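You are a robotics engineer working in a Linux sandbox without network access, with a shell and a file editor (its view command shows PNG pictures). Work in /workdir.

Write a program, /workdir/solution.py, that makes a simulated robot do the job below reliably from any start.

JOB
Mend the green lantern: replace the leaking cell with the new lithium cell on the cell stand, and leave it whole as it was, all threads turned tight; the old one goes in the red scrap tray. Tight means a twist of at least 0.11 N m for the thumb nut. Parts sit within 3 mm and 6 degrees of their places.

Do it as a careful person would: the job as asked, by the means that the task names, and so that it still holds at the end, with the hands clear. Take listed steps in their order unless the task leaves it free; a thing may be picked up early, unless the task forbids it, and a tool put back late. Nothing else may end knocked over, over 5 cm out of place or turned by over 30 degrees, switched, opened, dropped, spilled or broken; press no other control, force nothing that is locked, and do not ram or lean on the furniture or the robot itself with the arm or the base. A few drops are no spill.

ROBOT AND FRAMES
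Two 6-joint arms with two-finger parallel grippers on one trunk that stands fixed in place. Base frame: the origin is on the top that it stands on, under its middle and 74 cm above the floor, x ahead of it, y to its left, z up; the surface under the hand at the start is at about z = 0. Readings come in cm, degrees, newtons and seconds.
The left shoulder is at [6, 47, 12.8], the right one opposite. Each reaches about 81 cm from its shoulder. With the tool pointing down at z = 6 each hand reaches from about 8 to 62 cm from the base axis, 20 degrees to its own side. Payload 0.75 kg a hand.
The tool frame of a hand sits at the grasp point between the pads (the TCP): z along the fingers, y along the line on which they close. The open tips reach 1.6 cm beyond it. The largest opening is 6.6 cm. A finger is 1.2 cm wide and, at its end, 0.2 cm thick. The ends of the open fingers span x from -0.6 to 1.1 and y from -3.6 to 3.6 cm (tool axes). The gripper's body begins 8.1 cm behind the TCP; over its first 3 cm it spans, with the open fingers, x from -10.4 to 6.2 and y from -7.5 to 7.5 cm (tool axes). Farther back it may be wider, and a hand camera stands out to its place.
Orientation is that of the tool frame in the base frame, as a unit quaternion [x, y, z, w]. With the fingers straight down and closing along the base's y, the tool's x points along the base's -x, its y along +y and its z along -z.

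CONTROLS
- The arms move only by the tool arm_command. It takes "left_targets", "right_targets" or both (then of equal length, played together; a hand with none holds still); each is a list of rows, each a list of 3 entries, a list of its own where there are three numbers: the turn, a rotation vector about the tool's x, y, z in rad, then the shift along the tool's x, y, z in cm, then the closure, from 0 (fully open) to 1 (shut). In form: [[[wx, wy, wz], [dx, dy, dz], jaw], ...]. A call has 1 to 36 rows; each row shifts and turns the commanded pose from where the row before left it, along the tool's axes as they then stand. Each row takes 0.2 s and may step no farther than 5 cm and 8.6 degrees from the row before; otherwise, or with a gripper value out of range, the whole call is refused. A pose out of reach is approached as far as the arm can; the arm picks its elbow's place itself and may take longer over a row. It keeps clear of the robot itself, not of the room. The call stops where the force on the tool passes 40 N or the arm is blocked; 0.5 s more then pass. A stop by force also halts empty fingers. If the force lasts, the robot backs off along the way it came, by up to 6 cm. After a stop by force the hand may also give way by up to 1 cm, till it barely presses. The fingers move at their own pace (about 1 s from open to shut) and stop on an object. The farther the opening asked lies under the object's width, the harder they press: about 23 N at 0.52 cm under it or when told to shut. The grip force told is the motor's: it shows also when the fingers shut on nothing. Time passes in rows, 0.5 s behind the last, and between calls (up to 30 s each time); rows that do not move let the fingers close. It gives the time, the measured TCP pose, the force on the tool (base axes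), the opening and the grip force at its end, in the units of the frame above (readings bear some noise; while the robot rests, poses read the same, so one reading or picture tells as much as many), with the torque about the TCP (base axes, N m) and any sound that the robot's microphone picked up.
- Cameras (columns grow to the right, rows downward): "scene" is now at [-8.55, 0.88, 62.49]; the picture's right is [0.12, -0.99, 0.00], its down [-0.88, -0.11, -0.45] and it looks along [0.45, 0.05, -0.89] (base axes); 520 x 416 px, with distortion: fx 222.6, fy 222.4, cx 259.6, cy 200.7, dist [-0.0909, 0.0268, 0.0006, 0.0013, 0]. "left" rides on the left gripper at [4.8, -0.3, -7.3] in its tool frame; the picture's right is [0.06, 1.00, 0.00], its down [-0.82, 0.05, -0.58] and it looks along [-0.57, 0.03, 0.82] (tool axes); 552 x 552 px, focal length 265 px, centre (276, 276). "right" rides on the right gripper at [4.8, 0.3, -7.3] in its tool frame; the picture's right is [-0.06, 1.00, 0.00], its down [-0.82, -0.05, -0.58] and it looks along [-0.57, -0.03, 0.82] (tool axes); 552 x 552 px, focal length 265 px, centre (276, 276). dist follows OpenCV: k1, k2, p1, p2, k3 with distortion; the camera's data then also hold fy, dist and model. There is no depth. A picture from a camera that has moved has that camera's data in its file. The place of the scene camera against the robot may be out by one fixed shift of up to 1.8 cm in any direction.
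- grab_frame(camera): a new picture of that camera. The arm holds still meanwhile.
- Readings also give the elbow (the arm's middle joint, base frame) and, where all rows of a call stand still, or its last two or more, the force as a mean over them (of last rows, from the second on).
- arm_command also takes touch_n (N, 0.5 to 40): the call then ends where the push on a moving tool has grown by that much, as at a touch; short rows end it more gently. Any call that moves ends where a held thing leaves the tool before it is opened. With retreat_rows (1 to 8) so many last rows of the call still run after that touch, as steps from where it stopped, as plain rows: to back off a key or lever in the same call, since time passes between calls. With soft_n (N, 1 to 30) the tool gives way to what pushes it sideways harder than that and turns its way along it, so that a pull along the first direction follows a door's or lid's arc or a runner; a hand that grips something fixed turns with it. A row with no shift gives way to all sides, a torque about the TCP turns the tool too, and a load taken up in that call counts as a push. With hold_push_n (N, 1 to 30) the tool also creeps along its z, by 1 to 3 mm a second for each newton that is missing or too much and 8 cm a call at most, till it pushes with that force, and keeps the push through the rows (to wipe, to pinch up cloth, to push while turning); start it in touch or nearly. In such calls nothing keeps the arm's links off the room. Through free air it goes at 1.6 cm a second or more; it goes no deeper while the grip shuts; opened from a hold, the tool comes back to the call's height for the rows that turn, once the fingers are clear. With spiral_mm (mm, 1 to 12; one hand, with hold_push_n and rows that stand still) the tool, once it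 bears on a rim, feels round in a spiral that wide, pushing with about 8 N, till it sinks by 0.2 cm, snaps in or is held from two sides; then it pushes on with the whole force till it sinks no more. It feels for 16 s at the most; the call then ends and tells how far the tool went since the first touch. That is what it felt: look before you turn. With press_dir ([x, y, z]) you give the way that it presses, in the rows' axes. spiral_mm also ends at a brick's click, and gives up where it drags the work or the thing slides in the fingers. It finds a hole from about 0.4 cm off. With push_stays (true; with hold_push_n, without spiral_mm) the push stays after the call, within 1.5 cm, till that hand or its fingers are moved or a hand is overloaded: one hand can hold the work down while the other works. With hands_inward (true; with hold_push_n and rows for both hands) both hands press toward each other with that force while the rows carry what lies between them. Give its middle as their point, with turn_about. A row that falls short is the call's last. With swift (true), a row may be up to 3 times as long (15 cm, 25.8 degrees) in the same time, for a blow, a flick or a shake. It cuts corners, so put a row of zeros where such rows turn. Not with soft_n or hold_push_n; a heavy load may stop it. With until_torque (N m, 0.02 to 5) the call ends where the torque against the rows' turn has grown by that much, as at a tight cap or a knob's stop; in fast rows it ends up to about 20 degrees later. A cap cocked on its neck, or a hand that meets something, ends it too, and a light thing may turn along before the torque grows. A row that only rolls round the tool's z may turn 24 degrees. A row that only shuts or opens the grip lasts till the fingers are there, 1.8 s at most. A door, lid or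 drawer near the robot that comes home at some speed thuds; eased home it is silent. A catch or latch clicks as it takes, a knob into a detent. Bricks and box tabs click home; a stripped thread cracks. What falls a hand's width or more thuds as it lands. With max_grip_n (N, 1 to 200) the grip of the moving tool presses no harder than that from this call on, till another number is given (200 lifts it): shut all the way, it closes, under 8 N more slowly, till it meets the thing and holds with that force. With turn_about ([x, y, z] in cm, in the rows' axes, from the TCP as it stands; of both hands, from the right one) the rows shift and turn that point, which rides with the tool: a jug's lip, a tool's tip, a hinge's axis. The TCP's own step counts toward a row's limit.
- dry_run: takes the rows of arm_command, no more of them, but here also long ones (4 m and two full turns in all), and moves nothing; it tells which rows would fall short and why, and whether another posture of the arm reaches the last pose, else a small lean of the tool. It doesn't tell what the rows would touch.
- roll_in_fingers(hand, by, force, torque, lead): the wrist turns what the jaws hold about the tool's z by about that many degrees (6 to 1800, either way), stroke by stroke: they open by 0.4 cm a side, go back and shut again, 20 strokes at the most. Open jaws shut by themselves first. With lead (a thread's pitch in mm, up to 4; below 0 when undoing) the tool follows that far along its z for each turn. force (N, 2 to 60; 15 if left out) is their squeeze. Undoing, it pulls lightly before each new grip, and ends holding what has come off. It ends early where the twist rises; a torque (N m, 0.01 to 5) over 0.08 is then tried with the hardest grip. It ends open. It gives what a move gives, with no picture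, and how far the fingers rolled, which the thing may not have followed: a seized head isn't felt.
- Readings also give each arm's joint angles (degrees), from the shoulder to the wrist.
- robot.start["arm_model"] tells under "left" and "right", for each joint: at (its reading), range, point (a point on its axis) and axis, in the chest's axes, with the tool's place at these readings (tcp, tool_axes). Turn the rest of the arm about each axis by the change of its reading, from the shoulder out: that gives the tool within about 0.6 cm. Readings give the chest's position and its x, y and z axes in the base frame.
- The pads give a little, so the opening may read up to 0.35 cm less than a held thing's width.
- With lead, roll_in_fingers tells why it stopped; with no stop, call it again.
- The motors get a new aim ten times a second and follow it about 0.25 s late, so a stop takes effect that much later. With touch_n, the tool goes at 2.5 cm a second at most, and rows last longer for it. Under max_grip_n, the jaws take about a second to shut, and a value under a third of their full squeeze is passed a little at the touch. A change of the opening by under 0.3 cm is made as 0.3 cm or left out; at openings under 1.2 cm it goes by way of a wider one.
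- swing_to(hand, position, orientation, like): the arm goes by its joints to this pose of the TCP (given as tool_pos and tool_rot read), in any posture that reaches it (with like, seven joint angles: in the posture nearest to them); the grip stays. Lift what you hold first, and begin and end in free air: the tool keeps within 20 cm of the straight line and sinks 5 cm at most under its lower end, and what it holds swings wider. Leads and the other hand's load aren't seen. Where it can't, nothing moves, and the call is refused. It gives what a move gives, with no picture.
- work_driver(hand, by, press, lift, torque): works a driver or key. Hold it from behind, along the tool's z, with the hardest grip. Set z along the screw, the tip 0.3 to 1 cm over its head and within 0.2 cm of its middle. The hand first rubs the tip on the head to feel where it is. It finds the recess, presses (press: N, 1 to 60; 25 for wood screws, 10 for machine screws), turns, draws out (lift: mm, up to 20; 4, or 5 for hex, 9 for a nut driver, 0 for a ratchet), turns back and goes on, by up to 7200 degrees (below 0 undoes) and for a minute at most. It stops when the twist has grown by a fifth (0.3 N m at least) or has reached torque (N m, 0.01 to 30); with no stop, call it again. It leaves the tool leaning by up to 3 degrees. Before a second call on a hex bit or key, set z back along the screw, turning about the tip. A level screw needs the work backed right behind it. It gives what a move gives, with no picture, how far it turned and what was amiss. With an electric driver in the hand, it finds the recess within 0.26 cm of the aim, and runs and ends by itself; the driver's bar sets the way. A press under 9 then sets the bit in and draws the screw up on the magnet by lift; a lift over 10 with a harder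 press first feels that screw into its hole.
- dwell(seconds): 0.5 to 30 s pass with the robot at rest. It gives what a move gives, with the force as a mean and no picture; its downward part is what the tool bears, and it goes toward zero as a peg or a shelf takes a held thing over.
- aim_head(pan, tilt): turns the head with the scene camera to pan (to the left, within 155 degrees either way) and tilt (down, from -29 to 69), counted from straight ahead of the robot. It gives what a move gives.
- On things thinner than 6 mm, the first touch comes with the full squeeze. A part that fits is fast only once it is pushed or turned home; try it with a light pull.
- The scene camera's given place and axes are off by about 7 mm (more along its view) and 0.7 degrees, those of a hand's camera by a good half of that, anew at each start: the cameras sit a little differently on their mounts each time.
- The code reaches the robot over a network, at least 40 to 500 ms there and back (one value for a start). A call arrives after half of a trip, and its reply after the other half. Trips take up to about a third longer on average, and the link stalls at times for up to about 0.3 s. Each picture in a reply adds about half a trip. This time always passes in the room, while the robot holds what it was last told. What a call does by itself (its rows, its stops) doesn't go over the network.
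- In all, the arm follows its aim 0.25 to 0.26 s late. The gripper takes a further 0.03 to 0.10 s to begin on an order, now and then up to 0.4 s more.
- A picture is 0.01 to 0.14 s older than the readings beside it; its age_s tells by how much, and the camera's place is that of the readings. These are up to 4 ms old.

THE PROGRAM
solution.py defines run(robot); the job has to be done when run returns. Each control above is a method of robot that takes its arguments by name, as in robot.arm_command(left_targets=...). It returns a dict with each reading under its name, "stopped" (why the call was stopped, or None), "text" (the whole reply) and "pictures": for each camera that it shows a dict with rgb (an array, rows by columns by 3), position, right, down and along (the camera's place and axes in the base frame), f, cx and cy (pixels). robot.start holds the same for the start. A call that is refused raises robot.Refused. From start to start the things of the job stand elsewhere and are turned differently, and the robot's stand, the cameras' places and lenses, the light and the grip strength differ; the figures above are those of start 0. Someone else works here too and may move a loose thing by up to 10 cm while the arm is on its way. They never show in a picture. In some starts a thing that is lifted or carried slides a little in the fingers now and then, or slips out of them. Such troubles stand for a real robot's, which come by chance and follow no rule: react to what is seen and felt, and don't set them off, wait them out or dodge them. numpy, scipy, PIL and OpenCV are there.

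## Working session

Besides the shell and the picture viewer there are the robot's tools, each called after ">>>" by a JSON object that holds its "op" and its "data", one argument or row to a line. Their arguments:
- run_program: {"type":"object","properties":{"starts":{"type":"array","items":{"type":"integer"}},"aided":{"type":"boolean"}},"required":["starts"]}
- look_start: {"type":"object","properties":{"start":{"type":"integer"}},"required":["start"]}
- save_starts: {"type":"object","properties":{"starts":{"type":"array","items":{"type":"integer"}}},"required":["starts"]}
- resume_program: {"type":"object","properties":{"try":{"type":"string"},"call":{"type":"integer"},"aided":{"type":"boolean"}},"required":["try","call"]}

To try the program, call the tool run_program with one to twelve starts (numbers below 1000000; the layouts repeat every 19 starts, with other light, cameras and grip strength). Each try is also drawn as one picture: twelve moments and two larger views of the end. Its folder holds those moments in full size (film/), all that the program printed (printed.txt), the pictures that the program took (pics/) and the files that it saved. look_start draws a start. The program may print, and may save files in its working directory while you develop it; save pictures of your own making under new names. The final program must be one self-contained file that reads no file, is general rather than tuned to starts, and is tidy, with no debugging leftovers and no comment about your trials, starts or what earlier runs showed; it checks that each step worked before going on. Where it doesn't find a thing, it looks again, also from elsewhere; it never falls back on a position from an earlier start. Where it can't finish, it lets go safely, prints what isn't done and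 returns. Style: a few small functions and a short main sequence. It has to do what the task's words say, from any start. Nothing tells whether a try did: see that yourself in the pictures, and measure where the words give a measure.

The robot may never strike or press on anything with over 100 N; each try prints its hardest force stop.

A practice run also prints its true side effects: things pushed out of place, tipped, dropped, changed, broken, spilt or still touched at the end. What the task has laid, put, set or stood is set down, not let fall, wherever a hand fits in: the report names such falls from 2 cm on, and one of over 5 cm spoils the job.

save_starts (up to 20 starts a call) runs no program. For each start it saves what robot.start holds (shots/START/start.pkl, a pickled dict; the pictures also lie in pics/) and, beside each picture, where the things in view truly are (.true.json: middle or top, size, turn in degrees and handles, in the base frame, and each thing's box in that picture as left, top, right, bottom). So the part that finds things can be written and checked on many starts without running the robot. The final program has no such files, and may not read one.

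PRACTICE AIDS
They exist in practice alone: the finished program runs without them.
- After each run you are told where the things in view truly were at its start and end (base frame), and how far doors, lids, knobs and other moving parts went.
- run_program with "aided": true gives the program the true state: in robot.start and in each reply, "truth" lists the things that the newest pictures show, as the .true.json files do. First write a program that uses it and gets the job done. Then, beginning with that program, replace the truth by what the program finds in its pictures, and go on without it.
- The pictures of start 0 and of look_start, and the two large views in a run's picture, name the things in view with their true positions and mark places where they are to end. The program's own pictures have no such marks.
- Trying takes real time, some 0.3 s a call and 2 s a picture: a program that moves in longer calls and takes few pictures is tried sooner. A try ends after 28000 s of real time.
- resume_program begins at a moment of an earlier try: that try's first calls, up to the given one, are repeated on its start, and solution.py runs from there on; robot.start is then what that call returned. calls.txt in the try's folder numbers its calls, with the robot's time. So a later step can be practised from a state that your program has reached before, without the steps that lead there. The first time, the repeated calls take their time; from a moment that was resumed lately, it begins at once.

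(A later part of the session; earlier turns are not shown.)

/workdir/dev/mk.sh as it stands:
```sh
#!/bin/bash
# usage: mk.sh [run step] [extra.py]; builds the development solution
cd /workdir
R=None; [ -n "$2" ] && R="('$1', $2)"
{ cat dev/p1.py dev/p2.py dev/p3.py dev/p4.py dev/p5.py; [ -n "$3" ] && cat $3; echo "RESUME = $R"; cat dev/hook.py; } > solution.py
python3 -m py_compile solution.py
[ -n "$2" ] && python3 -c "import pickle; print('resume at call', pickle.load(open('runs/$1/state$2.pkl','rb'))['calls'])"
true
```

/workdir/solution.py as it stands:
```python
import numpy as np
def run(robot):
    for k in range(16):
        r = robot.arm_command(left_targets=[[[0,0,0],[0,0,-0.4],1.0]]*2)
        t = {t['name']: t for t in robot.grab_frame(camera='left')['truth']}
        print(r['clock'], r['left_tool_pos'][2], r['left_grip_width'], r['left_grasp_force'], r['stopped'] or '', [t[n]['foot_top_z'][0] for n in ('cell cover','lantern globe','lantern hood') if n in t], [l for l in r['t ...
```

```bash
cd /workdir && cat dev/p3.py dev/p4.py
```

```text
# ---------------------------------------------------------------- arms

JOINTS = [0, 1, 3, 4, 5, 6]
REST = np.radians([60, 20, 70, 0, 90, 0])
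PLAY = np.radians([0.12, 0.4, 0.35, 0.12, 0.2, 0.15])       # dead band of each joint
PLAY_PER_CM = np.radians([0, 0.013, 0, 0, 0, 0])            # its growth with the arm's lever
SAG_PER_CM = np.radians([0, -0.02, 0, 0, 0, 0])
WIDEST, CLEAR_Z = 6.6, 16.5


class Arm:
    """One arm: its kinematics with the joints' reading errors, and moves that allow for friction."""

    def __init__(self, robot, side):
        self.robot, self.side = robot, side
        model = robot.start['arm_model'][side]
        chest = frame(robot.start['chest position'], np.transpose(robot.start['chest axes']))
        self.zero, self.limits = np.radians(model['at'])[JOINTS], np.radians(model['range'])[JOINTS]
        self.pivots = apply(chest, model['point'])[JOINTS]
        self.axes = unit(np.array(model['axis'])[JOINTS] @ chest[:3, :3].T)
        self.home = chest @ frame(model['tcp'], Rotation.from_matrix(np.transpose(model['tool_axes'])).as_matrix())
        self.skews = np.cross(np.eye(3), self.axes[:, None])
        self.sign = 1 if side == 'left' else -1
        along = unit(np.array([-0.574, 0.035 * self.sign, 0.818]))
        down = unit(np.cross(along, [0.06 * self.sign, 0.998, 0]))
        self.mount = frame([4.8, -0.3 * self.sign, -7.3], np.c_[np.cross(down, along), down, along])
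        self.errors = np.zeros(18)      # joint offsets, joint slopes, camera mount
        self.mount_doubt, self.sightings, self.landmarks = None, [], []
        self.read(robot.start)
        self.aim, self.aim_doubt = self.q.copy(), 1.0       # the commanded pose cannot be read
        self.play, self.closure, self.load = PLAY.copy(), 0.0, None

    def chain(self, q):
        """The tool pose and its Jacobian at some joint angles."""
        R, t, pivots, axes = np.eye(3), np.zeros(3), [], []
        for K, axis, pivot, angle in zip(self.skews, self.axes, self.pivots, q - self.zero):
            pivots.append(R @ pivot + t)
            axes.append(R @ axis)
            R = R @ (np.eye(3) + np.sin(angle) * K + (1 - np.cos(angle)) * K @ K)
            t = pivots[-1] - R @ pivot
        T = frame(t, R) @ self.home
        return T, np.c_[np.cross(axes, T[:3, 3] - pivots), axes].T

    def corrected(self, q, errors=None):
        errors = self.errors if errors is None else errors
        return self.chain(q + errors[:6] + errors[6:12] * (q - REST))

    def camera(self, q, errors):
        return self.corrected(q, errors)[0] @ self.mount @ nudge(errors[12:18])

    @property
    def pose(self):
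        return self.corrected(self.q)[0]

    def span(self, place):
        return norm(place[..., :2] - self.pivots[0, :2], axis=-1)

    def bearing(self, place):
        return np.degrees(np.arctan2(*(place[:2] - self.pivots[0, :2])[::-1]))

    def solve(self, T, near=None):
        """Joint readings that put the tool at a pose, or None."""
        q = near
        if near is None:
            q = REST.copy()
            q[0] = np.radians(self.bearing(T[:3, 3] - 20 * T[:3, 2])) * self.axes[0, 2]
            q[5] = twist(inv(self.corrected(q)[0]) @ T)[5] * (self.axes[5] @ self.home[:3, 2])
        for _ in range(40):
            at, J = self.corrected(q)
            miss = np.r_[T[:3, 3] - at[:3, 3], at[:3, :3] @ twist(inv(at) @ T)[3:]]
            if np.abs(miss * [1, 1, 1, 20, 20, 20]).max() < 1e-3:
                return wrap(q, 2 * np.pi) if near is None else q
            step = np.linalg.lstsq(J, miss, rcond=1e-6)[0]
            q = q + step / max(1, np.abs(step).max() / 0.3)
        return None

    def reaches(self, T):
        q = self.solve(T)
        return (q is not None and q[2] > 0.3 and q[4] > 0.2
                and np.all((q > self.limits[:, 0] + 0.02) & (q < self.limits[:, 1] - 0.02)))

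    def within_reach(self, T):
        """The pose, drawn toward the shoulder as far as is needed."""
        inward = unit((self.pivots[0] - T[:3, 3]) * [1, 1, 0])
        for shift in range(30):
            if self.reaches(frame(shift * inward) @ T):
                return frame(shift * inward) @ T
        raise Trouble('a place is out of reach')

    def read(self, reply):
        q = np.radians(reply[f'{self.side}_joint angles'])[JOINTS]
        T, J = self.chain(q)
        miss = reply[f'{self.side}_tool_pos'] - T[:3, 3]
        self.q = q + J[:3].T @ np.linalg.solve(J[:3] @ J[:3].T + 300 * np.eye(3), miss)
        self.opening, self.stopped = reply[f'{self.side}_grip_width'], reply.get('stopped')
        self.torque = np.array(reply[f'{self.side}_ft_torque'])

    def command(self, steps, **options):
        """Plays steps of the tool (shift, then turn) until they end or the robot stops them."""
        rows = [[list(map(float, step[3:])), list(map(float, step[:3])), self.closure] for step in steps]
        for i in range(0, len(rows), 36):
            self.read(self.robot.arm_command(**{f'{self.side}_targets': rows[i:i + 36]}, **options))
            if self.stopped:
                break
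        if self.stopped or 'hold_push_n' in options:
            self.aim, self.aim_doubt = self.q.copy(), 1.0
        if self.stopped and 'until_torque' not in options:
            raise Trouble(f'the {self.side} arm was stopped: {self.stopped}')

    def slack(self, q, way):
        """How far the joints' aims have to lead them, going some way."""
        T, J = self.chain(q)
        lever = np.abs(J[2] - 10 * np.cross(J[3:].T, T[:3, 2])[:, 2])
        return SAG_PER_CM * lever + (self.play + PLAY_PER_CM * lever) * way

    def move(self, T, speed=12.0, free=True):
        """Goes to a pose in a straight line; a free move also teaches the friction model."""
        goal, start = self.solve(T), self.pose[:3, 3]
        if goal is None:
            raise Trouble('a place is out of reach')
        swing = np.degrees(norm(goal - self.q)) / min(25, 4 * speed)
        t = np.linspace(0, 1, int(2.7 + max(norm(T[:3, 3] - start) / speed, swing) / 0.2))
        t, path = t * t * (3 - 2 * t), [self.q]
        for share in t[1:]:
            between = self.q + share * (goal - self.q)
            q = self.solve(frame(start + share * (T[:3, 3] - start), self.corrected(between)[0][:3, :3]), between)
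            path.append(between if q is None else q)
        way = np.clip(np.diff(path, axis=0) / np.diff(t)[:, None] / np.radians(0.06), -1, 1)
        aims = [q + self.slack(q, w) for q, w in zip(path, np.r_[way[:1], way])]
        aims += [aims[-1], aims[-1], goal + self.slack(goal, 0)]
        poses = [self.chain(q)[0] for q in [self.aim] + aims]
        steps = [twist(inv(a) @ b) for a, b in zip(poses, poses[1:])]
        parts = [int(max(norm(step[:3]) / 4.9, norm(step[3:]) / 0.148)) + 1 for step in steps]
        self.aim = aims[-1]
        self.command([step / n for step, n in zip(steps, parts) for _ in range(n)])
        if free:
            miss = np.clip((goal - self.q) * np.abs(way[-1]), -0.03, 0.03)
            self.aim = self.aim - (0.4 + 0.5 * self.aim_doubt) * miss
            self.play = np.clip(self.play + 0.1 * (1 - self.aim_doubt) * miss * way[-1], 0, 2 * PLAY)
            self.aim_doubt /= 3

    def settle(self, T, tolerance=0.1, speed=5.0):
        """Repeats a move until the tool rests within a tolerance of the pose."""
        for _ in range(8):
            self.move(T, speed)
            if norm((T[:3, 3] - self.pose[:3, 3]) * [1, 1, 0.5]) < tolerance:
                break

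    def travel(self, T):
        """Goes to a pose by way of a height at which the hand and its load clear everything."""
        here = self.pose
        if apart(here, T) > 1.5 or norm(twist(inv(here) @ T)[3:]) > 0.2:
            height = CLEAR_Z + max(3.0, self.load.held[2, 3] if self.load else 0)
            for end in (here, T):
                if end[2, 3] < height - 0.5:
                    self.move(self.within_reach(up(end, height - end[2, 3])), 8.0)
        self.move(T, 8.0)

    def roll(self, degrees, step=22.0, **options):
        """Turns the tool about its own axis, clockwise seen from behind."""
        n = int(abs(degrees) / step) + 1
        self.aim[5] += np.radians(degrees) * np.sign(self.axes[5] @ self.home[:3, 2])
        self.command([np.r_[np.zeros(5), np.radians(degrees) / n]] * n, **options)

    def grip(self, opening):
        self.closure = float(np.clip(1 - opening / WIDEST, 0, 1))
        self.command([np.zeros(6)])

    def look(self, mask=True):
        self.read(self.robot.dwell(seconds=0.5))
        picture = self.robot.grab_frame(camera=self.side)['pictures'][self.side]
        view = View(picture, self.camera(self.q, self.errors))
        for side in (1, -1) if mask else ():
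            view.blank(apply(self.pose, (FINGER_MASK + [0, self.opening / 2, 0]) * [1, side, 1]))
        return view

    def stow(self):
        """Takes the hand up and out of the scene camera's way."""
        self.travel(pointing(self.pivots[0] * [1, 1, 0] + [26, 0, 25], -20 * self.sign))

    def align_camera(self):
        """Finds how the camera sits on the hand from the outline of the fingers."""
        shots = []
        for opening in (2.6, WIDEST):
            self.grip(opening)
            shots.append((self.look(mask=False), *finger_outline(self.opening)))
        prior, x = np.diag(np.r_[[0.35] * 3, [0.007] * 3] ** -2.0), np.zeros(6)
        for reach in (35, 20, 10, 4, 2, 2):
            rows = []
            for view, points, tangents in shots:
                tool = view.pose @ inv(nudge(x)) @ inv(self.mount)
                pixels, normals = view.trace(points, tangents, tool)
                offsets = np.arange(-reach, reach + 0.01, 0.25)
                miss, slope = crest(view.across(pixels, normals, offsets)[0].mean(2), offsets, 0.5)
                J = [((view.pixels(apply(view.pose @ inv(self.mount @ nudge(x + e)), points)) - pixels) * normals).sum(1)
                     for e in 1e-4 * np.eye(6)]
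                rows.append(np.c_[np.transpose(J) / 1e-4, miss, slope > 0.15])
            rows = np.vstack(rows)
            step, information = robust_step(rows[:, :6], rows[:, 6], rows[:, 7], reach, prior, x)
            x = x + step
        self.mount, self.mount_doubt = self.mount @ nudge(x), inv(information)

    def learn(self, fit):
        """Adds a sighting of the newest landmark, solves for the arm's errors and gives its pose."""
        doubt = 4 * inv(fit.information) + np.diag([0.03, 0.03, 0.03, 0.001, 0.001, 0.002]) ** 2
        self.sightings.append((self.q, inv(fit.pose) @ self.camera(self.q, self.errors),
                               np.linalg.cholesky(inv(doubt)).T, len(self.landmarks) - 1))

        def misses(x):
            marks = [upright([a, b, 0], yaw) for a, b, yaw in x[18:].reshape(-1, 3)]
            return np.concatenate([weight @ twist(seen @ inv(self.camera(q, x)) @ marks[k])
                                   for q, seen, weight, k in self.sightings])

        prior = inv(block_diag(np.diag(np.radians([1, 1, 1, 4, 3, 5] + [0.8] * 6) ** 2), self.mount_doubt,
                               np.diag([5.0, 5.0, 30.0] * len(self.landmarks)) ** 2))
        x, expected = np.r_[self.errors, np.ravel(self.landmarks)], np.r_[np.zeros(18), np.ravel(self.landmarks)]
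        for _ in range(3):
            miss = misses(x)
            J = np.transpose([(misses(x + e) - miss) / 1e-5 for e in 1e-5 * np.eye(len(x))])
            x = x - np.linalg.solve(J.T @ J + prior, J.T @ miss + prior @ (x - expected))
        self.errors, self.landmarks = x[:18], list(x[18:].reshape(-1, 3))
        return upright([x[-3], x[-2], 0], x[-1])


def finger_outline(opening):
    """Points and tangents on the edges that both fingers show against the table."""
    points, tangents = [], []
    for side in (1, -1):
        corners = (FINGER_EDGE + [0, opening / 2, 0]) * [1, side, 1]
        for i, first, last, n in ((0, 0.25, 0.95, 16), (2, 0.15, 0.85, 8), (3, 0.03, 0.95, 24)):
            points.append(corners[i] + np.outer(np.linspace(first, last, n), corners[i + 1] - corners[i]))
            tangents.append(np.tile(side * unit(corners[i + 1] - corners[i]), (n, 1)))
    return np.vstack(points), np.vstack(tangents)


# ---------------------------------------------------------------- things on the table

def ring(colour, radius, z, n=8):
    return [(colour, radius * np.cos(a), radius * np.sin(a), z) for a in np.arange(n) * 2 * np.pi / n]


def pairs(colour, toward, beside, z):
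    return [(colour, toward, beside, z), (colour, toward, -beside, z)]


# Colour marks: (colour, cm toward the camera, cm to the side, height).
STACK_MARKS = (pairs('green', 1.5, 1.6, 9.8) + pairs('green', 0, 2.2, 9.8) + pairs('dark', 2.8, 1.5, 0.4)
               + pairs('other', 0, 4.5, 9.8) + [('green', 2.2, 0, 9.8), ('other', -4.5, 0, 9.8)])
LANTERN_MARKS = [(c, a, b, z + COVER_SEAT) for c, a, b, z in STACK_MARKS] + pairs('green', 2.8, 0.8, 0.4)
BASE_MARKS = pairs('green', 2.6, 1.2, 0.5) + pairs('green', 2.6, 1.2, 3) + ring('green', 2.7, 4.2) + ring('other', 6.5, 2, 6)
NUT_MARKS = ring('dark', 0.9, 1.6, 6) + pairs('dark', 1.2, 0.5, 0.6) + ring('other', 2.8, 0.8, 6)
NEW_MARKS = sum((pairs('blue', 0.9, 0.3, z) for z in (0.6, 1.7, 2.8, 3.9)), pairs('other', 0, 1.8, 1.5) + pairs('other', 0, 1.8, 4))
OLD_MARKS = ring('brown', 0.65, 6.47, 6) + pairs('table', 0, 1.8, 6.4)
TRAY_MARKS = ring('red', 2, 1) + ring('red', 4.5, 1.5) + ring('red', 6.5, 2, 16)

PAD = np.array([0.25, 0, 0.9])      # the middle of the grip in the tool frame
HAND = np.array([[(-10.4, -7.5, -24), (6.2, 7.5, -8.1)], [(3, -2.5, -9), (6.5, 2.5, -6)],
                 [(-3, -7, -8.1), (3, 7, -2)], [(-1.5, -4, -2), (1.6, 4, 1.6)]])
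POLE = [drum(7, 0, 45)]
GOOD_FIT, WORK_SPAN = 0.5, 47.5


class Thing:
    """A thing that stands on the table, has a seat (x, z) on the lantern, or is held."""

    def __init__(self, name, shape, marks, width=0.0, grip=0.0, seat=None):
        self.name, self.shape, self.marks = name, shape, marks
        self.width, self.grip, self.seat = width, grip, seat
        self.pose = self.held = None
        self.proud = 0.0        # how much higher than its place it was last seen
        self.top = max(s.z1 for s in shape)
        self.round = shape[0].hx == shape[0].hy

    @property
    def place(self):
        return self.pose[:3, 3]


class Bench:
    """What is known of the table, and the ways of looking at it."""

    def __init__(self, robot):
        self.robot = robot
        self.arms = [Arm(robot, 'left'), Arm(robot, 'right')]
        self.lantern = Thing('lantern', BASE, LANTERN_MARKS, 5.8, 13.3)
        self.nut = Thing('thumb nut', NUT, NUT_MARKS, 3.0, 1.35, (0, NUT_SEAT))
        self.stack = Thing('cover', STACK, STACK_MARKS, 5.6, 2.6, (0, COVER_SEAT))
        self.old = Thing('leaking cell', OLD_CELL, OLD_MARKS, 1.8, 6.0, (SOCKET_X, CELL_SEAT))
        self.kept = Thing('sound cell', NEW_CELL, NEW_MARKS, 1.8, 6.0, (-SOCKET_X, CELL_SEAT))
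        self.new = Thing('new cell', NEW_CELL, NEW_MARKS, 1.8, 5.7)
        self.tray = Thing('tray', TRAY, TRAY_MARKS)
        self.things = [self.lantern, self.nut, self.stack, self.old, self.kept, self.new, self.tray]
        self.arm = self.home = self.overview = None
        self.scene_shift = np.zeros(3)

    def parts(self, thing):
        return [thing] + [t for t in self.things if t.seat and thing is self.lantern]

    def outline(self, thing):
        """A thing's shape, with all that sits on it."""
        return thing.shape + [s for t in self.parts(thing)[1:] for s in shifted(t.shape, t.seat[1], t.seat[0])]

    def others(self, thing):
        for arm in self.arms:
            if arm.load:
                self.note(arm.load, arm.pose @ arm.load.held)
        return [(t.shape, t.pose) for t in self.things if t.pose is not None and t not in self.parts(thing)]

    def note(self, thing, pose):
        thing.pose = pose
        for part in self.parts(thing)[1:]:
            part.pose = pose @ frame([part.seat[0], 0, part.seat[1]])

    def nearest_arm(self, place):
        return min(self.arms, key=lambda arm: arm.span(place))

    def survey(self, pan=0):
        """Takes a picture of the whole table, with the hands out of the way."""
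        for arm in self.arms:
            arm.stow()
        self.robot.aim_head(pan=pan, tilt=56)
        picture = self.robot.grab_frame(camera='scene')['pictures']['scene']
        axes = np.transpose([picture['right'], picture['down'], picture['along']])
        self.overview = View(picture, frame(picture['position'] + self.scene_shift, axes))

    def spot(self, view, thing):
        """A rough pose from the thing's colours, or None."""
        marks = BASE_MARKS if thing is self.lantern and not self.stack.seat else thing.marks
        place, score = view.spot(marks)
        return upright(place, 0 if thing.pose is None else heading(thing.pose)) if score > 0.7 else None

    def search(self, thing):
        """Looks for a thing all over the table."""
        for pan in (0, 20, -20):
            self.survey(pan)
            pose = self.spot(self.overview, thing)
            if pose is not None:
                return self.note(thing, pose)
        raise Trouble(f'the {thing.name} is nowhere to be seen')

    def fit(self, view, thing, guess, tilt=0.005, wide=False):
        yaws = range(-80, 100, 20) if wide and not thing.round else [0]
        rough = 0.15 + 20 * tilt if wide else 0.15
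        sigma = [1.5 if wide else 0.4] * 2 + [rough, tilt, tilt, 0.01 if thing.round else 0.15]
        return view.find(self.outline(thing), [guess @ upright([0, 0, 0], yaw) for yaw in yaws], sigma,
                         self.others(thing), 50 if wide else 14)

    def recognise(self, view, thing, tilt=0.005):
        """The fit of a thing where it was, or else wherever its colours show it."""
        fit = self.fit(view, thing, thing.pose, tilt)
        if fit.quality < GOOD_FIT + 0.1:
            guesses = [g for g in (thing.pose, self.spot(view, thing)) if g is not None]
            fit = max([fit] + [self.fit(view, thing, g, tilt, True) for g in guesses], key=lambda f: f.quality)
        return fit

    def measure(self, view, thing):
        """Notes the pose of a standing thing; tells whether the picture shows it."""
        if thing.seat and not self.measure(view, self.lantern):
            return False
        fit = self.fit(view, thing, thing.pose) if thing.seat else self.recognise(view, thing)
        if fit.quality > GOOD_FIT:
            x, y, z = apply(fit.pose, [0, 0, thing.grip])
            self.note(thing, upright([x, y, thing.seat[1] if thing.seat else 0], heading(fit.pose)))
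            thing.proud = z - thing.grip - thing.place[2]
        return fit.quality > GOOD_FIT

    def locate(self, arm, thing, yaw=None):
        """Goes over a thing and measures it; if it is not there, looks from elsewhere."""
        for tries in range(7):
            was = thing.pose
            way = arm.bearing(thing.place) + [0, 40, -40][tries % 3] if yaw is None or tries else yaw
            height = CLEAR_Z + max(3.0, arm.load.held[2, 3] if arm.load else 0)
            pitch = np.clip(2 * (arm.span(thing.place) - 52), 0, 25)
            arm.travel(arm.within_reach(pointing([*thing.place[:2], height], way, pitch)))
            if self.measure(arm.look(), thing):
                if apart(was, thing.pose) < 3:
                    return
            elif tries % 3 == 1:
                self.search(self.lantern if thing.seat else thing)
        raise Trouble(f'the {thing.name} cannot be made out')

    def calibrate(self, arm, thing):
        """Learns the errors of an arm's readings from several views of a standing thing."""
        for other in self.arms:
            other.stow()
        if arm.mount_doubt is None:
            arm.align_camera()
        good = 0
        for side, pitch, back, z in 2 * [(0, 0, 5, 24), (-70, 0, 5, 23), (-70, 25, 6, 20), (-20, -12, 1, 21),
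                                         (0, 28, 10, 20), (20, 0, 2, 20), (70, 25, 6, 20), (70, -5, 4, 23)]:
            yaw = arm.bearing(thing.place) + side
            tool = arm.within_reach(pointing(thing.place * [1, 1, 0] + turn('z', yaw) @ [-back, 0, z], yaw, pitch))
            arm.travel(tool)
            fit = self.recognise(arm.look(), thing, 0.06 if len(arm.sightings) < 5 else 0.02)
            if fit.quality < GOOD_FIT:
                continue
            if not good or (good > 3 and apart(fit.pose, thing.pose) > 1):
                arm.landmarks.append([*fit.pose[:2, 3], heading(fit.pose)])
            self.note(thing, arm.learn(fit))
            good += 1
            if good == 8:
                return
        self.search(thing)
        raise Trouble(f'the {arm.side} hand does not see the {thing.name} well')

    def pinpoint(self, arm, point):
        """Measures the lantern from three sides, to place one of its points exactly."""
        self.locate(arm, self.lantern)
        above, weights, places, yaws = apply(self.lantern.pose, point), [], [], []
        for side in (-100, 0, 100):
            arm.travel(pointing([*above[:2], 19], arm.bearing(above) + side))
            view = arm.look()
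            fit = self.fit(view, self.lantern, self.lantern.pose)
            places.append(apply(fit.pose, point))
            if fit.quality < GOOD_FIT or norm(places[-1] - above) > 0.6:
                raise Trouble('the lantern has moved')
            ray = unit(places[-1] - view.pose[:3, 3])
            weights.append(np.eye(3) - 0.9 * np.outer(ray, ray))
            yaws.append(wrap(heading(fit.pose) - heading(self.lantern.pose)))
        place = np.linalg.solve(sum(weights), sum(w @ p for w, p in zip(weights, places)))
        self.note(self.lantern, upright([*place[:2], point[2]], heading(self.lantern.pose) + np.mean(yaws)) @ frame(-np.array(point)))

    def clutter(self, ignore=None):
        """For each point of the table, how far the nearest thing is."""
        view = self.overview
        free = view.sample(view.colours['table'], view.pixels(TABLE))
        if ignore:
            eye = view.pose[:3, 3] - ignore.place
            free |= hidden(TABLE.reshape(-1, 3) - ignore.place, eye, [drum(13, -1, 7), drum(9, 7, 17)], 0).reshape(free.shape)
        free = cv2.medianBlur(free.astype(np.uint8), 3)
        return GRID * cv2.distanceTransform(np.pad(free, 1), cv2.DIST_L2, 5)[1:-1, 1:-1]

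    def free_place(self, thing, near, spans):
        """A clear place for a thing, close to a point and within some arms' spans."""
        self.survey()
        radius = thing.shape[0].hx + 3.5
        margins = [self.clutter(thing if thing is self.lantern else None) - radius,
                   norm(TABLE, axis=2) - 16, 42 - TABLE[..., 0]]
        for arm, span in spans:
            margins += [span - arm.span(TABLE), arm.span(TABLE) - 26]
        for other in self.things:
            if other is not thing and other.pose is not None and not other.seat:
                gap = 14 if other.top > 8 else radius + other.shape[0].hy
                margins.append(norm((TABLE - other.place)[..., :2], axis=2) - gap)
        score = np.min(margins, axis=0).clip(None, 0) - 0.03 * norm((TABLE - near)[..., :2], axis=2)
        return TABLE.reshape(-1, 3)[score.argmax()]

    def roomiest(self, arm, thing, tools):
        """The first of some tool poses that is in reach and leaves room round the hand, or None."""
        points = np.vstack([apply(pose, np.c_[p, np.full(len(p), z)]) for shape, pose in self.others(thing) + [(POLE, np.eye(4))]
                            for s in shape for p in [rim(s, 1.0)[0]] for z in np.arange(s.z1, s.z0, -2)])

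        def room(tool):
            p = apply(inv(tool), points)[:, None]
            return min(1.5, np.maximum(HAND[:, 0] - p, p - HAND[:, 1]).max(2).min())

        return max((T for T in tools if arm.reaches(T) and arm.reaches(up(T, 4))), key=room, default=None)
```

```bash
cd /workdir && cat dev/p5.py; cat dev/hook.py
```

```text
# ---------------------------------------------------------------- handling

SIDES = (0, 25, -25, 50, -50, 80, -80, 120, -120, 160, -160)
PECKS = [(0, 0), (0, 0)] + [(0.16 * np.cos(a), 0.16 * np.sin(a)) for a in np.radians([0, 180, 60, 240, 120, 300])]


def gripping(thing, pose, yaw, pitch=0):
    return pointing(apply(pose, [0, 0, thing.grip]), yaw, pitch) @ frame(-PAD)


def least_pitch(arm, thing, places):
    """How far the hand has to lean outward to take a thing to some places, or None."""
    for pitch in (0, 15, 30, 45):
        if all(arm.reaches(up(gripping(thing, frame(p), arm.bearing(p), pitch), 7)) for p in places):
            return pitch
    return None


def socket_yaws(bench, x):
    """Headings at which the rod passes between the fingers, behind a cell."""
    return heading(bench.lantern.pose) + (180 if x > 0 else 0) + np.array([0, 12, -12])


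def choose_grasp(bench, arm, thing, pitch, yaw):
    bearing = arm.bearing(thing.place)
    if yaw is not None:
        yaws = [yaw]
    elif thing is bench.stack:
        yaws = [bearing + wrap(heading(thing.pose) - bearing, 180)]
    elif thing.seat and thing.seat[0]:
        yaws = socket_yaws(bench, thing.seat[0])
    else:
        yaws = bearing + np.array(SIDES[:3] if pitch or thing.seat else SIDES)
    tools = [gripping(thing, thing.pose, way, pitch) for way in yaws]
    tool = next(filter(arm.reaches, tools), None) if thing.seat else bench.roomiest(arm, thing, tools)
    if tool is None:
        raise Trouble(f'the {thing.name} is out of reach')
    return tool


def check_hold(bench, arm):
    """Measures how the load sits in the fingers, and gives the picture."""
    thing, view = arm.load, arm.look()
    shape, others = (COVER, GLOBE + HOOD) if thing is bench.stack else (bench.outline(thing), [])
    guess, grip = arm.pose @ thing.held, frame([0, 0, thing.grip])
    shape, others = shifted(shape, -thing.grip), [(others, guess)] + bench.others(thing)
    firm = view.find(shape, [guess @ grip], [0.06, 0.06, 0.06, 0.008, 0.008, 0.01], others, 2, 1)
    slid = view.find(shape, [guess @ grip], [0.3, 0.3, 0.3, 0.06, 0.06, 0.01], others, 30, 40)
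    if max(firm.quality, slid.quality) < GOOD_FIT - 0.1 or abs(arm.opening - thing.width) > 0.6:
        raise Trouble(f'the {thing.name} is not in the hand')
    if slid.quality > firm.quality + 0.3:
        thing.held = inv(arm.pose) @ slid.pose @ inv(grip)
    return view


def bring(arm, pose):
    """The tool pose that puts the load at a pose."""
    return pose @ inv(arm.load.held)


def load_height(arm):
    return (arm.pose @ arm.load.held)[2, 3]


def pick(bench, arm, thing, pitch=0, yaw=None):
    """Takes a thing and lifts it a little."""
    arm.grip(WIDEST)
    bench.locate(arm, thing)
    headroom = up(np.eye(4), max(s.z1 for s in bench.outline(thing)) - thing.grip + 2)
    arm.travel(arm.within_reach(headroom @ choose_grasp(bench, arm, thing, pitch, yaw)))
    arm.grip(thing.width + 1.5)
    was = thing.pose
    if not bench.measure(arm.look(), thing) or apart(was, thing.pose) > 1:
        raise Trouble(f'the {thing.name} has moved')
    tool = choose_grasp(bench, arm, thing, pitch, yaw)
    arm.settle(arm.within_reach(headroom @ tool), 0.15)
    arm.settle(tool, 0.12, 3.0)
    arm.grip(0)
    if abs(arm.opening - thing.width) > 0.5:
        raise Trouble(f'the fingers have missed the {thing.name}')
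    held = inv(arm.pose) @ thing.pose
    arm.load, thing.held, thing.seat = thing, frame([0, -apply(held, [0, 0, thing.grip])[1], 0]) @ held, None
    arm.move(up(tool, 2), 2.0)
    check_hold(bench, arm)


def lower(arm, pose, beyond=0.3):
    """Lowers the load step by step until it bears on something; gives its height over a pose."""
    height = load_height(arm) - pose[2, 3]
    for aim in np.linspace(height, -beyond, int(2 + (height + beyond) / 1.6))[1:]:
        arm.move(up(bring(arm, pose), aim), 2.0, free=False)
        if load_height(arm) - pose[2, 3] - aim > 0.6:
            break
    return load_height(arm) - pose[2, 3]


def release(bench, arm):
    """Lets go of the load and draws the fingers up off it."""
    thing, tool = arm.load, arm.pose
    at = tool @ thing.held
    bench.note(thing, upright(at[:3, 3], heading(at)))
    arm.move(tool, 2.0, free=False)
    arm.load = thing.held = None
    arm.grip(thing.width + 1.5)
    arm.move(arm.within_reach(up(tool, max(s.z1 for s in bench.outline(thing)) - thing.grip + 2.5)), 4.0)


def set_down(bench, arm, place):
    """Stands the load on the table or in the tray."""
    thing = arm.load
    yaws = arm.bearing(place) + np.array(SIDES[:5]) - heading(inv(thing.held))
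    tool = bench.roomiest(arm, thing, [bring(arm, upright(place, yaw)) for yaw in yaws])
    if tool is None:
        raise Trouble(f'the place for the {thing.name} is out of reach')
    pose = tool @ thing.held
    arm.travel(up(tool, 2))
    check_hold(bench, arm)
    arm.settle(up(bring(arm, pose), 1), 0.2)
    lower(arm, pose)
    release(bench, arm)
    if not bench.measure(arm.look(), thing):
        raise Trouble(f'the {thing.name} does not stand where it was put')


def peck(bench, arm, pose, entry):
    """Tries the load on an opening that it meets at some height over a pose, until it goes in."""
    depth = min(1.2, entry + 0.3)
    for shift in PECKS:
        check_hold(bench, arm)
        aim = frame([*shift, entry]) @ pose
        arm.settle(up(bring(arm, aim), 0.6), 0.07)
        if lower(arm, aim, depth) < -0.3:
            return
        arm.move(up(bring(arm, aim), 0.8), 3.0, free=False)
    raise Trouble(f'the {arm.load.name} does not go in')


def insert(bench, arm, seat, entry, yaws):
    """Threads the load onto the rod or into a socket, and gives the pose of its seat."""
    poses = [upright(apply(bench.lantern.pose, [seat[0], 0, seat[1]]), yaw) for yaw in yaws]
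    pose = next((p for p in poses if arm.reaches(bring(arm, p))), poses[0])
    above = up(bring(arm, pose), CLEAR_Z - seat[1])
    arm.travel(arm.within_reach(above @ frame([-arm.load.shape[0].hx, 0, 0])))
    fit = bench.fit(check_hold(bench, arm), bench.lantern, bench.lantern.pose)
    if fit.quality < GOOD_FIT - 0.1 or apart(fit.pose, bench.lantern.pose) > 0.5:
        raise Trouble('the lantern has moved')
    arm.move(arm.within_reach(above))
    arm.settle(up(bring(arm, pose), entry + 1.2), 0.2)
    peck(bench, arm, pose, entry)
    return pose


def move_lantern(bench, goal):
    """Carries the whole lantern by its hood, just above the table."""
    arm, lantern = bench.arm, bench.lantern
    pitch = least_pitch(arm, lantern, [lantern.place, goal[:3, 3]])
    if pitch is None:
        raise Trouble('the lantern is out of reach')
    far = max(lantern.pose, goal, key=lambda pose: arm.span(pose[:3, 3]))
    pick(bench, arm, lantern, pitch, arm.bearing(far[:3, 3]) + wrap(heading(lantern.pose) - heading(far)))
    arm.move(up(bring(arm, goal), 1.5), 4.0)
    check_hold(bench, arm)
    arm.settle(up(bring(arm, goal), 1), 0.3)
    lower(arm, goal)
    release(bench, arm)
    bench.locate(arm, lantern)


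@contextmanager
def nut_in_hand(bench, way):
    """Holds the nut for one stroke, and afterwards notes how far along the thread it has come."""
    arm, nut = bench.arm, bench.nut
    tool = pointing(nut.place + [0, 0, nut.grip + PAD[2]], arm.bearing(nut.place) + 165 * way)
    arm.travel(up(tool, 0.3 if apart(arm.pose, tool) < 0.6 else 3))
    arm.settle(tool, 0.15)
    arm.grip(0)
    if abs(arm.opening - nut.width) > 0.5:
        raise Trouble('the fingers have missed the thumb nut')
    start, yaw = arm.q[5], heading(bench.lantern.pose)
    yield arm
    turned = np.degrees(abs(arm.q[5] - start)) * way
    arm.grip(nut.width + 1.5)
    arm.move(up(arm.pose, 0.6), 3.0)
    arm.roll(-turned)
    if not bench.measure(arm.look(), nut):
        bench.locate(arm, nut)
    turned += wrap(heading(bench.lantern.pose) - yaw, 180)
    nut.seat = (0, nut.seat[1] - PITCH * turned / 360)


def spin_nut(bench, gap):
    """Runs the nut to a height on its thread; tells whether it ran freely."""
    while abs(degrees := (nut_gap(bench) - gap) / PITCH * 360) > 25:
        with nut_in_hand(bench, np.sign(degrees)) as arm:
            arm.roll(0, hold_push_n=7)
            arm.roll(np.clip(degrees, -330, 330), hold_push_n=7, **({'until_torque': 0.18} if degrees > 0 else {}))
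            bound = arm.stopped
        if bound:
            return False
    return True


def nut_gap(bench):
    return bench.nut.seat[1] - NUT_SEAT


# ---------------------------------------------------------------- the steps

def find_things(bench):
    """find the lantern, the new cell and the tray"""
    bench.survey()
    for thing in (bench.lantern, bench.new, bench.tray):
        pose = bench.spot(bench.overview, thing)
        bench.search(thing) if pose is None else bench.note(thing, pose)
    bench.arm = bench.nearest_arm(bench.lantern.place)
    rough = bench.lantern.place
    bench.calibrate(bench.arm, bench.lantern)
    if norm(bench.lantern.place - rough) < 4:
        bench.scene_shift += bench.lantern.place - rough
        for thing in (bench.new, bench.tray):
            bench.note(thing, frame(bench.lantern.place - rough) @ thing.pose)
    bench.home = bench.lantern.pose


def draw_lantern_near(bench):
    """bring the lantern within easy reach"""
    arm, lantern = bench.arm, bench.lantern
    bench.locate(arm, lantern)
    if arm.span(lantern.place) > WORK_SPAN or norm(lantern.place) < 14:
        move_lantern(bench, upright(bench.free_place(lantern, lantern.place, [(arm, WORK_SPAN - 2)]), heading(lantern.pose)))
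        bench.calibrate(arm, lantern)


def shelf(bench, thing):
    arm, lantern = bench.arm, bench.lantern
    return bench.free_place(thing, lantern.place + 15 * unit(arm.pivots[0] - lantern.place), [(arm, WORK_SPAN)])


def take_off_nut(bench):
    """take off the thumb nut"""
    arm, nut = bench.arm, bench.nut
    if not nut.seat:
        return bench.locate(arm, nut)
    place = shelf(bench, nut)
    bench.locate(arm, nut)
    arm.grip(nut.width + 1.5)
    spin_nut(bench, THREAD + 0.02)
    pick(bench, arm, nut)
    set_down(bench, arm, place)


def take_off_cover(bench):
    """lift off the cover with all that stands on it"""
    arm, stack = bench.arm, bench.stack
    if not stack.seat:
        return bench.locate(arm, stack)
    place = shelf(bench, stack)
    pick(bench, arm, stack)
    arm.move(up(arm.pose, CLEAR_Z - load_height(arm)), 3.0)
    set_down(bench, arm, place)


def tell_cells_apart(bench):
    """find the leaking cell"""
    arm, rust = bench.arm, {}
    arm.grip(WIDEST)
    bench.locate(arm, bench.lantern)
    for side in (90, -90):
        yaw = heading(bench.lantern.pose) + side
        tool = pointing(bench.lantern.place + [0, 0, 19], yaw)
        if arm.reaches(tool):
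            arm.travel(tool)
            view = arm.look()
            if bench.measure(view, bench.lantern):
                for x in (SOCKET_X, -SOCKET_X):
                    top = apply(bench.lantern.pose, [(x + a, b, CELL_SEAT + z) for _, a, b, z in ring('', 0.65, 6.47, 16)])
                    r, _, b = view.sample(view.tone, view.pixels(top)).T
                    rust[x] = np.median(r - b)
                break
    if not rust or np.ptp(list(rust.values())) < 0.15:
        raise Trouble('neither cell looks leaky')
    bench.old.seat, bench.kept.seat = (max(rust, key=rust.get), CELL_SEAT), (min(rust, key=rust.get), CELL_SEAT)
    bench.note(bench.lantern, bench.lantern.pose)


def ready(bench, arm):
    """Gets an arm to work with, the other out of its way."""
    for other in bench.arms:
        if other is not arm:
            other.stow()
    if not arm.sightings:
        bench.calibrate(arm, min(bench.lantern, bench.tray, key=lambda thing: arm.span(thing.place)))
    return arm


def tray_place(bench, arm):
    """The point of the tray's floor nearest to an arm that is still well inside."""
    inside = apply(inv(bench.tray.pose), arm.pivots[0]).clip([-3, -1, 0], [3, 1, 0])
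    return np.r_[apply(bench.tray.pose, inside)[:2], TRAY_FLOOR]


def scrap_old_cell(bench):
    """put the leaking cell in the tray"""
    arm, old, tray = bench.arm, bench.old, bench.tray
    if old.seat and least_pitch(arm, old, [tray.place]) != 0:
        helper = bench.nearest_arm(tray.place)
        place = bench.free_place(old, tray.place, [(arm, 52), (helper, 62)])
        pick(bench, arm, old)
        set_down(bench, arm, place)
    if not old.seat:
        arm = ready(bench, bench.nearest_arm(tray.place))
    bench.locate(arm, tray)
    pitch = least_pitch(arm, old, [old.place, tray_place(bench, arm)])
    pick(bench, arm, old, pitch)
    bench.locate(arm, tray)
    set_down(bench, arm, tray_place(bench, arm))


def fit_new_cell(bench):
    """put the new cell in the lantern"""
    arm, new = bench.arm, bench.new
    if least_pitch(arm, new, [new.place]) != 0:
        helper = ready(bench, bench.nearest_arm(new.place))
        place = bench.free_place(new, new.place, [(arm, 50), (helper, 62)])
        pick(bench, helper, new, least_pitch(helper, new, [new.place, place]))
        set_down(bench, helper, place)
    seat = (-bench.kept.seat[0], CELL_SEAT)
    bench.pinpoint(ready(bench, arm), [seat[0], 0, SOCKET_TOP])
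    pick(bench, arm, new)
    pose = insert(bench, arm, seat, SOCKET_TOP - CELL_SEAT, socket_yaws(bench, seat[0]) - heading(inv(new.held)))
    if lower(arm, pose, -0.2) > 0.8:
        raise Trouble('the new cell does not go home')
    release(bench, arm)
    new.seat = seat
    bench.locate(arm, new)


def fit_cover(bench):
    """put the cover back with all that stands on it"""
    arm, stack = bench.arm, bench.stack
    bench.pinpoint(arm, [0, 0, ROD_TOP])
    pick(bench, arm, stack)
    yaw = heading(bench.lantern.pose)
    pose = insert(bench, arm, (0, COVER_SEAT), 7.9, [yaw, yaw + 180])
    if lower(arm, up(pose, 1.4), 0.0) > 0.7:
        raise Trouble('the cover sticks on the rod')
    peck(bench, arm, pose, SOCKET_TOP - COVER_SEAT)
    release(bench, arm)
    stack.seat = (0, COVER_SEAT)
    bench.locate(arm, stack)


def fit_nut(bench):
    """put the thumb nut on the rod"""
    arm, nut = bench.arm, bench.nut
    bench.pinpoint(arm, [0, 0, ROD_TOP])
    pick(bench, arm, nut)
    seat = (0, NUT_SEAT + THREAD)
    insert(bench, arm, seat, ROD_TOP - seat[1], [arm.bearing(bench.lantern.place) - heading(inv(nut.held))])
    release(bench, arm)
    nut.seat = seat
    bench.locate(arm, nut)


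def tighten_nut(bench):
    """turn the thumb nut tight"""
    bench.locate(bench.arm, bench.nut)
    bench.arm.grip(bench.nut.width + 1.5)
    if not spin_nut(bench, 0.01) and nut_gap(bench) > 0.1:
        raise Trouble('the thumb nut binds')
    for _ in range(2):
        with nut_in_hand(bench, 1) as arm:
            twists = []
            while len(twists) < 60 and min(twists[-2:], default=0) < 0.22:
                arm.roll(5, hold_push_n=10)
                twists.append(arm.torque[2])
        if min(twists[-2:]) >= 0.22:
            return
    raise Trouble('the thumb nut does not get tight')


def put_lantern_back(bench):
    """stand the lantern where it was"""
    lantern = bench.lantern
    if apart(lantern.pose, bench.home) > 2.5 or abs(wrap(heading(lantern.pose) - heading(bench.home))) > 15:
        move_lantern(bench, bench.home)


STEPS = [find_things, draw_lantern_near, take_off_nut, take_off_cover, tell_cells_apart, scrap_old_cell,
         fit_new_cell, fit_cover, fit_nut, tighten_nut, put_lantern_back]


def recover(bench):
    """Frees the hands: stands down what they hold, and takes them up."""
    for arm in bench.arms:
        if arm.load and abs(arm.opening - arm.load.width) < 0.6:
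            arm.move(arm.within_reach(up(arm.pose, max(0.0, CLEAR_Z - load_height(arm)))), 3.0)
            set_down(bench, arm, bench.free_place(arm.load, arm.pose[:3, 3], [(arm, WORK_SPAN)]))
        if arm.load:
            arm.load.held = arm.load = None
        arm.grip(arm.opening + 1.5)
        arm.move(arm.within_reach(up(arm.pose, max(0.0, CLEAR_Z + 3 - arm.pose[2, 3]))), 4.0)


def attempt(bench, step, tries=3):
    for k in range(tries):
        try:
            if k:
                recover(bench)
            step(bench)
            return True
        except (Trouble, bench.robot.Refused) as trouble:
            print(f'Trying to {step.__doc__}: {trouble}.')
    return False


def run(robot):
    bench, steps = Bench(robot), list(STEPS)
    while steps and attempt(bench, steps[0]):
        steps.pop(0)
    print('Not done: ' + '; '.join(step.__doc__ for step in steps) + '.' if steps else 'The lantern is mended.')
    attempt(bench, recover)
    for arm in bench.arms:
        arm.stow()


# ======== development harness ========
import pickle, json, os, sys, time, traceback
np.set_printoptions(suppress=True, linewidth=220, precision=2)
class DEV: calls = 0; pics = []; truth = {}; reply = None; clock = 0
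def say(*a): print(f'{DEV.calls:4d}', *[np.round(x, 2) if isinstance(x, (np.ndarray, float, np.floating)) else x for x in a], file=open('log.txt', 'a'))
class Proxy:
    def __init__(s, r): s.r = r; s.start = r.start; s.Refused = r.Refused
    def __getattr__(s, name):
        def call(**kw):
            DEV.calls += 1; r = getattr(s.r, name)(**kw)
            if 'truth' in r and name == 'grab_frame': DEV.truth = r['truth']
            extra = [l for l in r['text'].split('\n') if l.strip() and l != r.get('stopped') and not l.startswith(('left_', 'right_', 'clock', 'chest', 'head', 'left joints', 'right joints'))]
            if name != 'grab_frame':
                DEV.reply = r; DEV.clock = r.get('clock')
                if extra or r.get('stopped'): say('   !!', name, r.get('stopped'), *extra)
            else: DEV.pic = r['pictures'][kw['camera']]
            return r
        return call
NAMES = {'lantern': 'lantern base', 'cover': 'cell cover', 'new cell': 'lithium cell', 'sound cell': 'lithium cell', 'tray': 'scrap tray'}
def true_of(thing):
    c = [t for t in DEV.truth if t['name'] == NAMES.get(thing.name, thing.name) and 'centre' in t]
    if not c or thing.pose is None: return ''
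    t = min(c, key=lambda t: norm(np.array(t['centre'][:2]) - thing.place[:2]))
    return f"true {t['centre'][:2]} z{t['foot_top_z'][0]} yaw {t['yaw']} tilt {t['tilt']}"
def wrap_(cls, name, after):
    g = globals(); f = getattr(cls, name) if cls else g[name]
    def w(*a, **k):
        out = f(*a, **k); after(out, *a, **k); return out
    setattr(cls, name, w) if cls else g.__setitem__(name, w)
def _move(out, s, T, speed=12, free=True):
    A = s.pose; say(' ', s.side[0], 'move' if free else 'PUSH', T[:3, 3], 'err', A[:3, 3] - T[:3, 3], np.degrees(twist(inv(T) @ A)[3:]).round(1), 'F', DEV.reply[s.side + '_ft_force'], 'w', s.opening)
wrap_(Arm, 'move', _move)
wrap_(Arm, 'grip', lambda o, s, w: say(' ', s.side[0], 'grip', w, '->', s.opening, DEV.reply[s.side + '_grasp_force'], s.pose[:3, 3]))
wrap_(Arm, 'roll', lambda o, s, d, *a, **k: say(' ', s.side[0], 'roll', d, k, 'q7', np.degrees(s.q[5]), s.pose[:3, 3], 'F', DEV.reply[s.side + '_ft_force'], 'T', s.torque, s.opening))
def _look(v, s, mask=True):
    v.n = len(DEV.pics); DEV.pics.append(dict(rgb=cv2.imencode('.png', v.rgb)[1], f=v.f, pose=v.pose, tool=s.pose, opening=s.opening, side=s.side, call=DEV.calls, truth=DEV.truth, fits=[], load=s.load and s.load.name, held=s.load and s.load.held, clear=np.packbits(v.clear)))
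wrap_(Arm, 'look', _look)
def _find(fit, v, shape, guesses, sigma, others=(), *a, **k):
    if hasattr(v, 'n'): DEV.pics[v.n]['fits'].append(dict(shape=[tuple(s) for s in shape], pose=fit.pose, quality=fit.quality, guesses=guesses, sigma=sigma, others=[([tuple(s) for s in sh], p) for sh, p in others]))
    say('    fit #%s' % getattr(v, 'n', ''), 'n%d' % len(shape), 'wide' if len(guesses) > 1 or sigma[0] > 1 else '', 'q', fit.quality, fit.pose[:3, 3], 'd', fit.pose[:3, 3] - guesses[0][:3, 3], 'yaw', heading(fit.pose), 'lean', lean(fit.pose))
wrap_(View, 'find', _find)
wrap_(View, 'spot', lambda o, *a: say('    spot', o[0], float(o[1])))
wrap_(Bench, 'measure', lambda o, s, v, t: say('  measure', t.name, o, t.place, heading(t.pose), t.seat and np.array(t.seat), 'proud', t.proud, true_of(t)))
wrap_(Bench, 'pinpoint', lambda o, s, a, p: say('  pinpoint', s.lantern.place, heading(s.lantern.pose), true_of(s.lantern)))
wrap_(Bench, 'calibrate', lambda o, s, a, t: say('  calibrated', a.side, np.degrees(a.errors[:12]), t.place, heading(t.pose), true_of(t)))
wrap_(Bench, 'free_place', lambda o, s, t, *a: say('  free place', t.name, o))
wrap_(None, 'check_hold', lambda o, b, a: say('  hold', a.load.name, apply(a.load.held, [0, 0, a.load.grip]), 'axis', np.degrees(a.load.held[:2, 2]), true_of(a.load), 'est', (a.pose @ a.load.held @ frame([0, 0, a.load.shape[0].z1 / 2]))[:3, 3], 'z', load_height(a), 'w', a.opening))
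_Trouble_init = Trouble.__init__
def _ti(s, *a): _Trouble_init(s, *a); say('TROUBLE', *a)
Trouble.__init__ = _ti
def dump(b, k):
    ix = lambda t: None if t is None else b.things.index(t)
    arms = [{**{n: v for n, v in vars(a).items() if n != 'robot'}, 'load': ix(a.load)} for a in b.arms]
    things = [{n: v for n, v in vars(t).items() if n not in ('shape', 'marks')} for t in b.things]
    rest = {n: v for n, v in vars(b).items() if isinstance(v, (np.ndarray, float, int, bool))}
    pickle.dump(dict(arms=arms, things=things, rest=rest, arm=b.arms.index(b.arm) if b.arm else None, calls=DEV.calls), open(f'state{k}.pkl', 'wb'))
def restore(b, path):
    st = pickle.load(open(path, 'rb')); DEV.calls = st['calls']
    for a, d in zip(b.arms, st['arms']): vars(a).update(d); a.load = None if d['load'] is None else b.things[d['load']]
    for t, d in zip(b.things, st['things']): vars(t).update({n: v for n, v in d.items() if n not in ('grip', 'width')})
    vars(b).update(st['rest']); b.arm = b.arms[st['arm']]
def _step(k, f):
    def w(b):
        dump(b, k) if not os.path.exists(f'state{k}.pkl') else None
        say(f'=== step {k} {f.__name__} clock {DEV.clock}'); return f(b)
    w.__doc__, w.__name__ = f.__doc__, f.__name__
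    return w
STEPS[:] = [_step(k, f) for k, f in enumerate(STEPS)]
if RESUME:
    STEPS[:] = STEPS[RESUME[1]:]
    wrap_(Bench, '__init__', lambda o, b, r: restore(b, f'/workdir/runs/{RESUME[0]}/state{RESUME[1]}.pkl'))
_run = globals().get('run')
def run(robot):
    t0 = time.process_time()
    try:
        if _run: _run(Proxy(robot))
        else:
            b = Bench(Proxy(robot))
            for f in STEPS: f(b)
    except Exception:
        say('CRASH', traceback.format_exc()); print(traceback.format_exc()[-300:])
    finally:
        say('END cpu', time.process_time() - t0, 'pics', len(DEV.pics)); pickle.dump(DEV.pics, open('pics.pkl', 'wb'))
```

```bash
cd /workdir && dev/mk.sh && cat dev/sum.py dev/lg.sh dev/holds.py && ls runs | tail -20; df -h /workdir | tail -1; nproc
```

```text
"""usage: sum.py prefix: one line a run, from the last truth that the program saw"""
import sys, glob, re, pickle, numpy as np
for d in sorted(sum((glob.glob(f'/workdir/runs/{p}_start*') for p in sys.argv[1:]), []), key=lambda d: int(d.split('start')[1])):
    L = open(d + '/log.txt').read().split('\n'); step = None; notes = []
    for l in L:
        if '=== step' in l: step = l.split()[3]
        if 'TROUBLE' in l or 'CRASH' in l or '!!' in l: notes.append(f'[{step}@{l.split()[0]}] ' + ' '.join(l.split()[1:]).replace('TROUBLE ', '')[:70])
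    print(d.split('/')[-1], L[-2].split()[0], *notes, sep=' | ')
#!/bin/bash
# usage: lg.sh run nth-trouble lines-before [lines-after]
f=/workdir/runs/$1/log.txt; n=$(grep -n "TROUBLE\|CRASH" $f | sed -n "${2}p" | cut -d: -f1)
sed -n "$((n-$3)),$((n+${4:-0}))p" $f | cut -c1-200 | sed 's/  */ /g'
import sys, glob, re, numpy as np
num=r'-?\d+\.?\d*'
for d in sorted(sum((glob.glob(f'/workdir/runs/{p}_start*') for p in sys.argv[1:]), []), key=lambda d: int(d.split('start')[1])):
    L=open(d+'/log.txt').read().split('\n'); prev=None
    for i,l in enumerate(L):
        if 'grip 0 ->' in l: prev=None
        m=re.search(r'hold ([a-z ]+) \[.*true \[(.*?)\] z(\S+) yaw (\S+) tilt (\d+) est \[(.*?)\] z (\S+) w (\S+)',l)
        if not m: continue
        q=[re.search(r' q (\S+) .* d \[(.*?)\].*lean (\S+)',x) for x in L[i-2:i]]
        dz=float(m[3])-float(m[7])
        if not all(q): continue
        gap=float(q[1][1])-float(q[0][1])
        if (prev is not None and abs(dz-prev)>0.3) or gap>0.12 or int(m[5])>2 or (prev is None and abs(dz)>0.45):
            print(d.split('/')[-1],l.split()[0],m[1],'dz %.2f'%dz,'prev',prev and round(prev,2),'tilt',m[5],'firm',q[0][1],'slid',q[1][1],' '.join(q[1][2].split()),'lean',q[1][3],'w',m[8])
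        prev=dz
017_start0
018_start5
019_start1
019_start4
019_start5
020_start1
020_start3
020_start4
020_start5
021_start5
022_start5
023_start0
023_start1
023_start10
023_start2
023_start6
023_start7
023_start8
023_start9
024_start7
/dev/vda        252G  3.2G   78G   4% /
2
```

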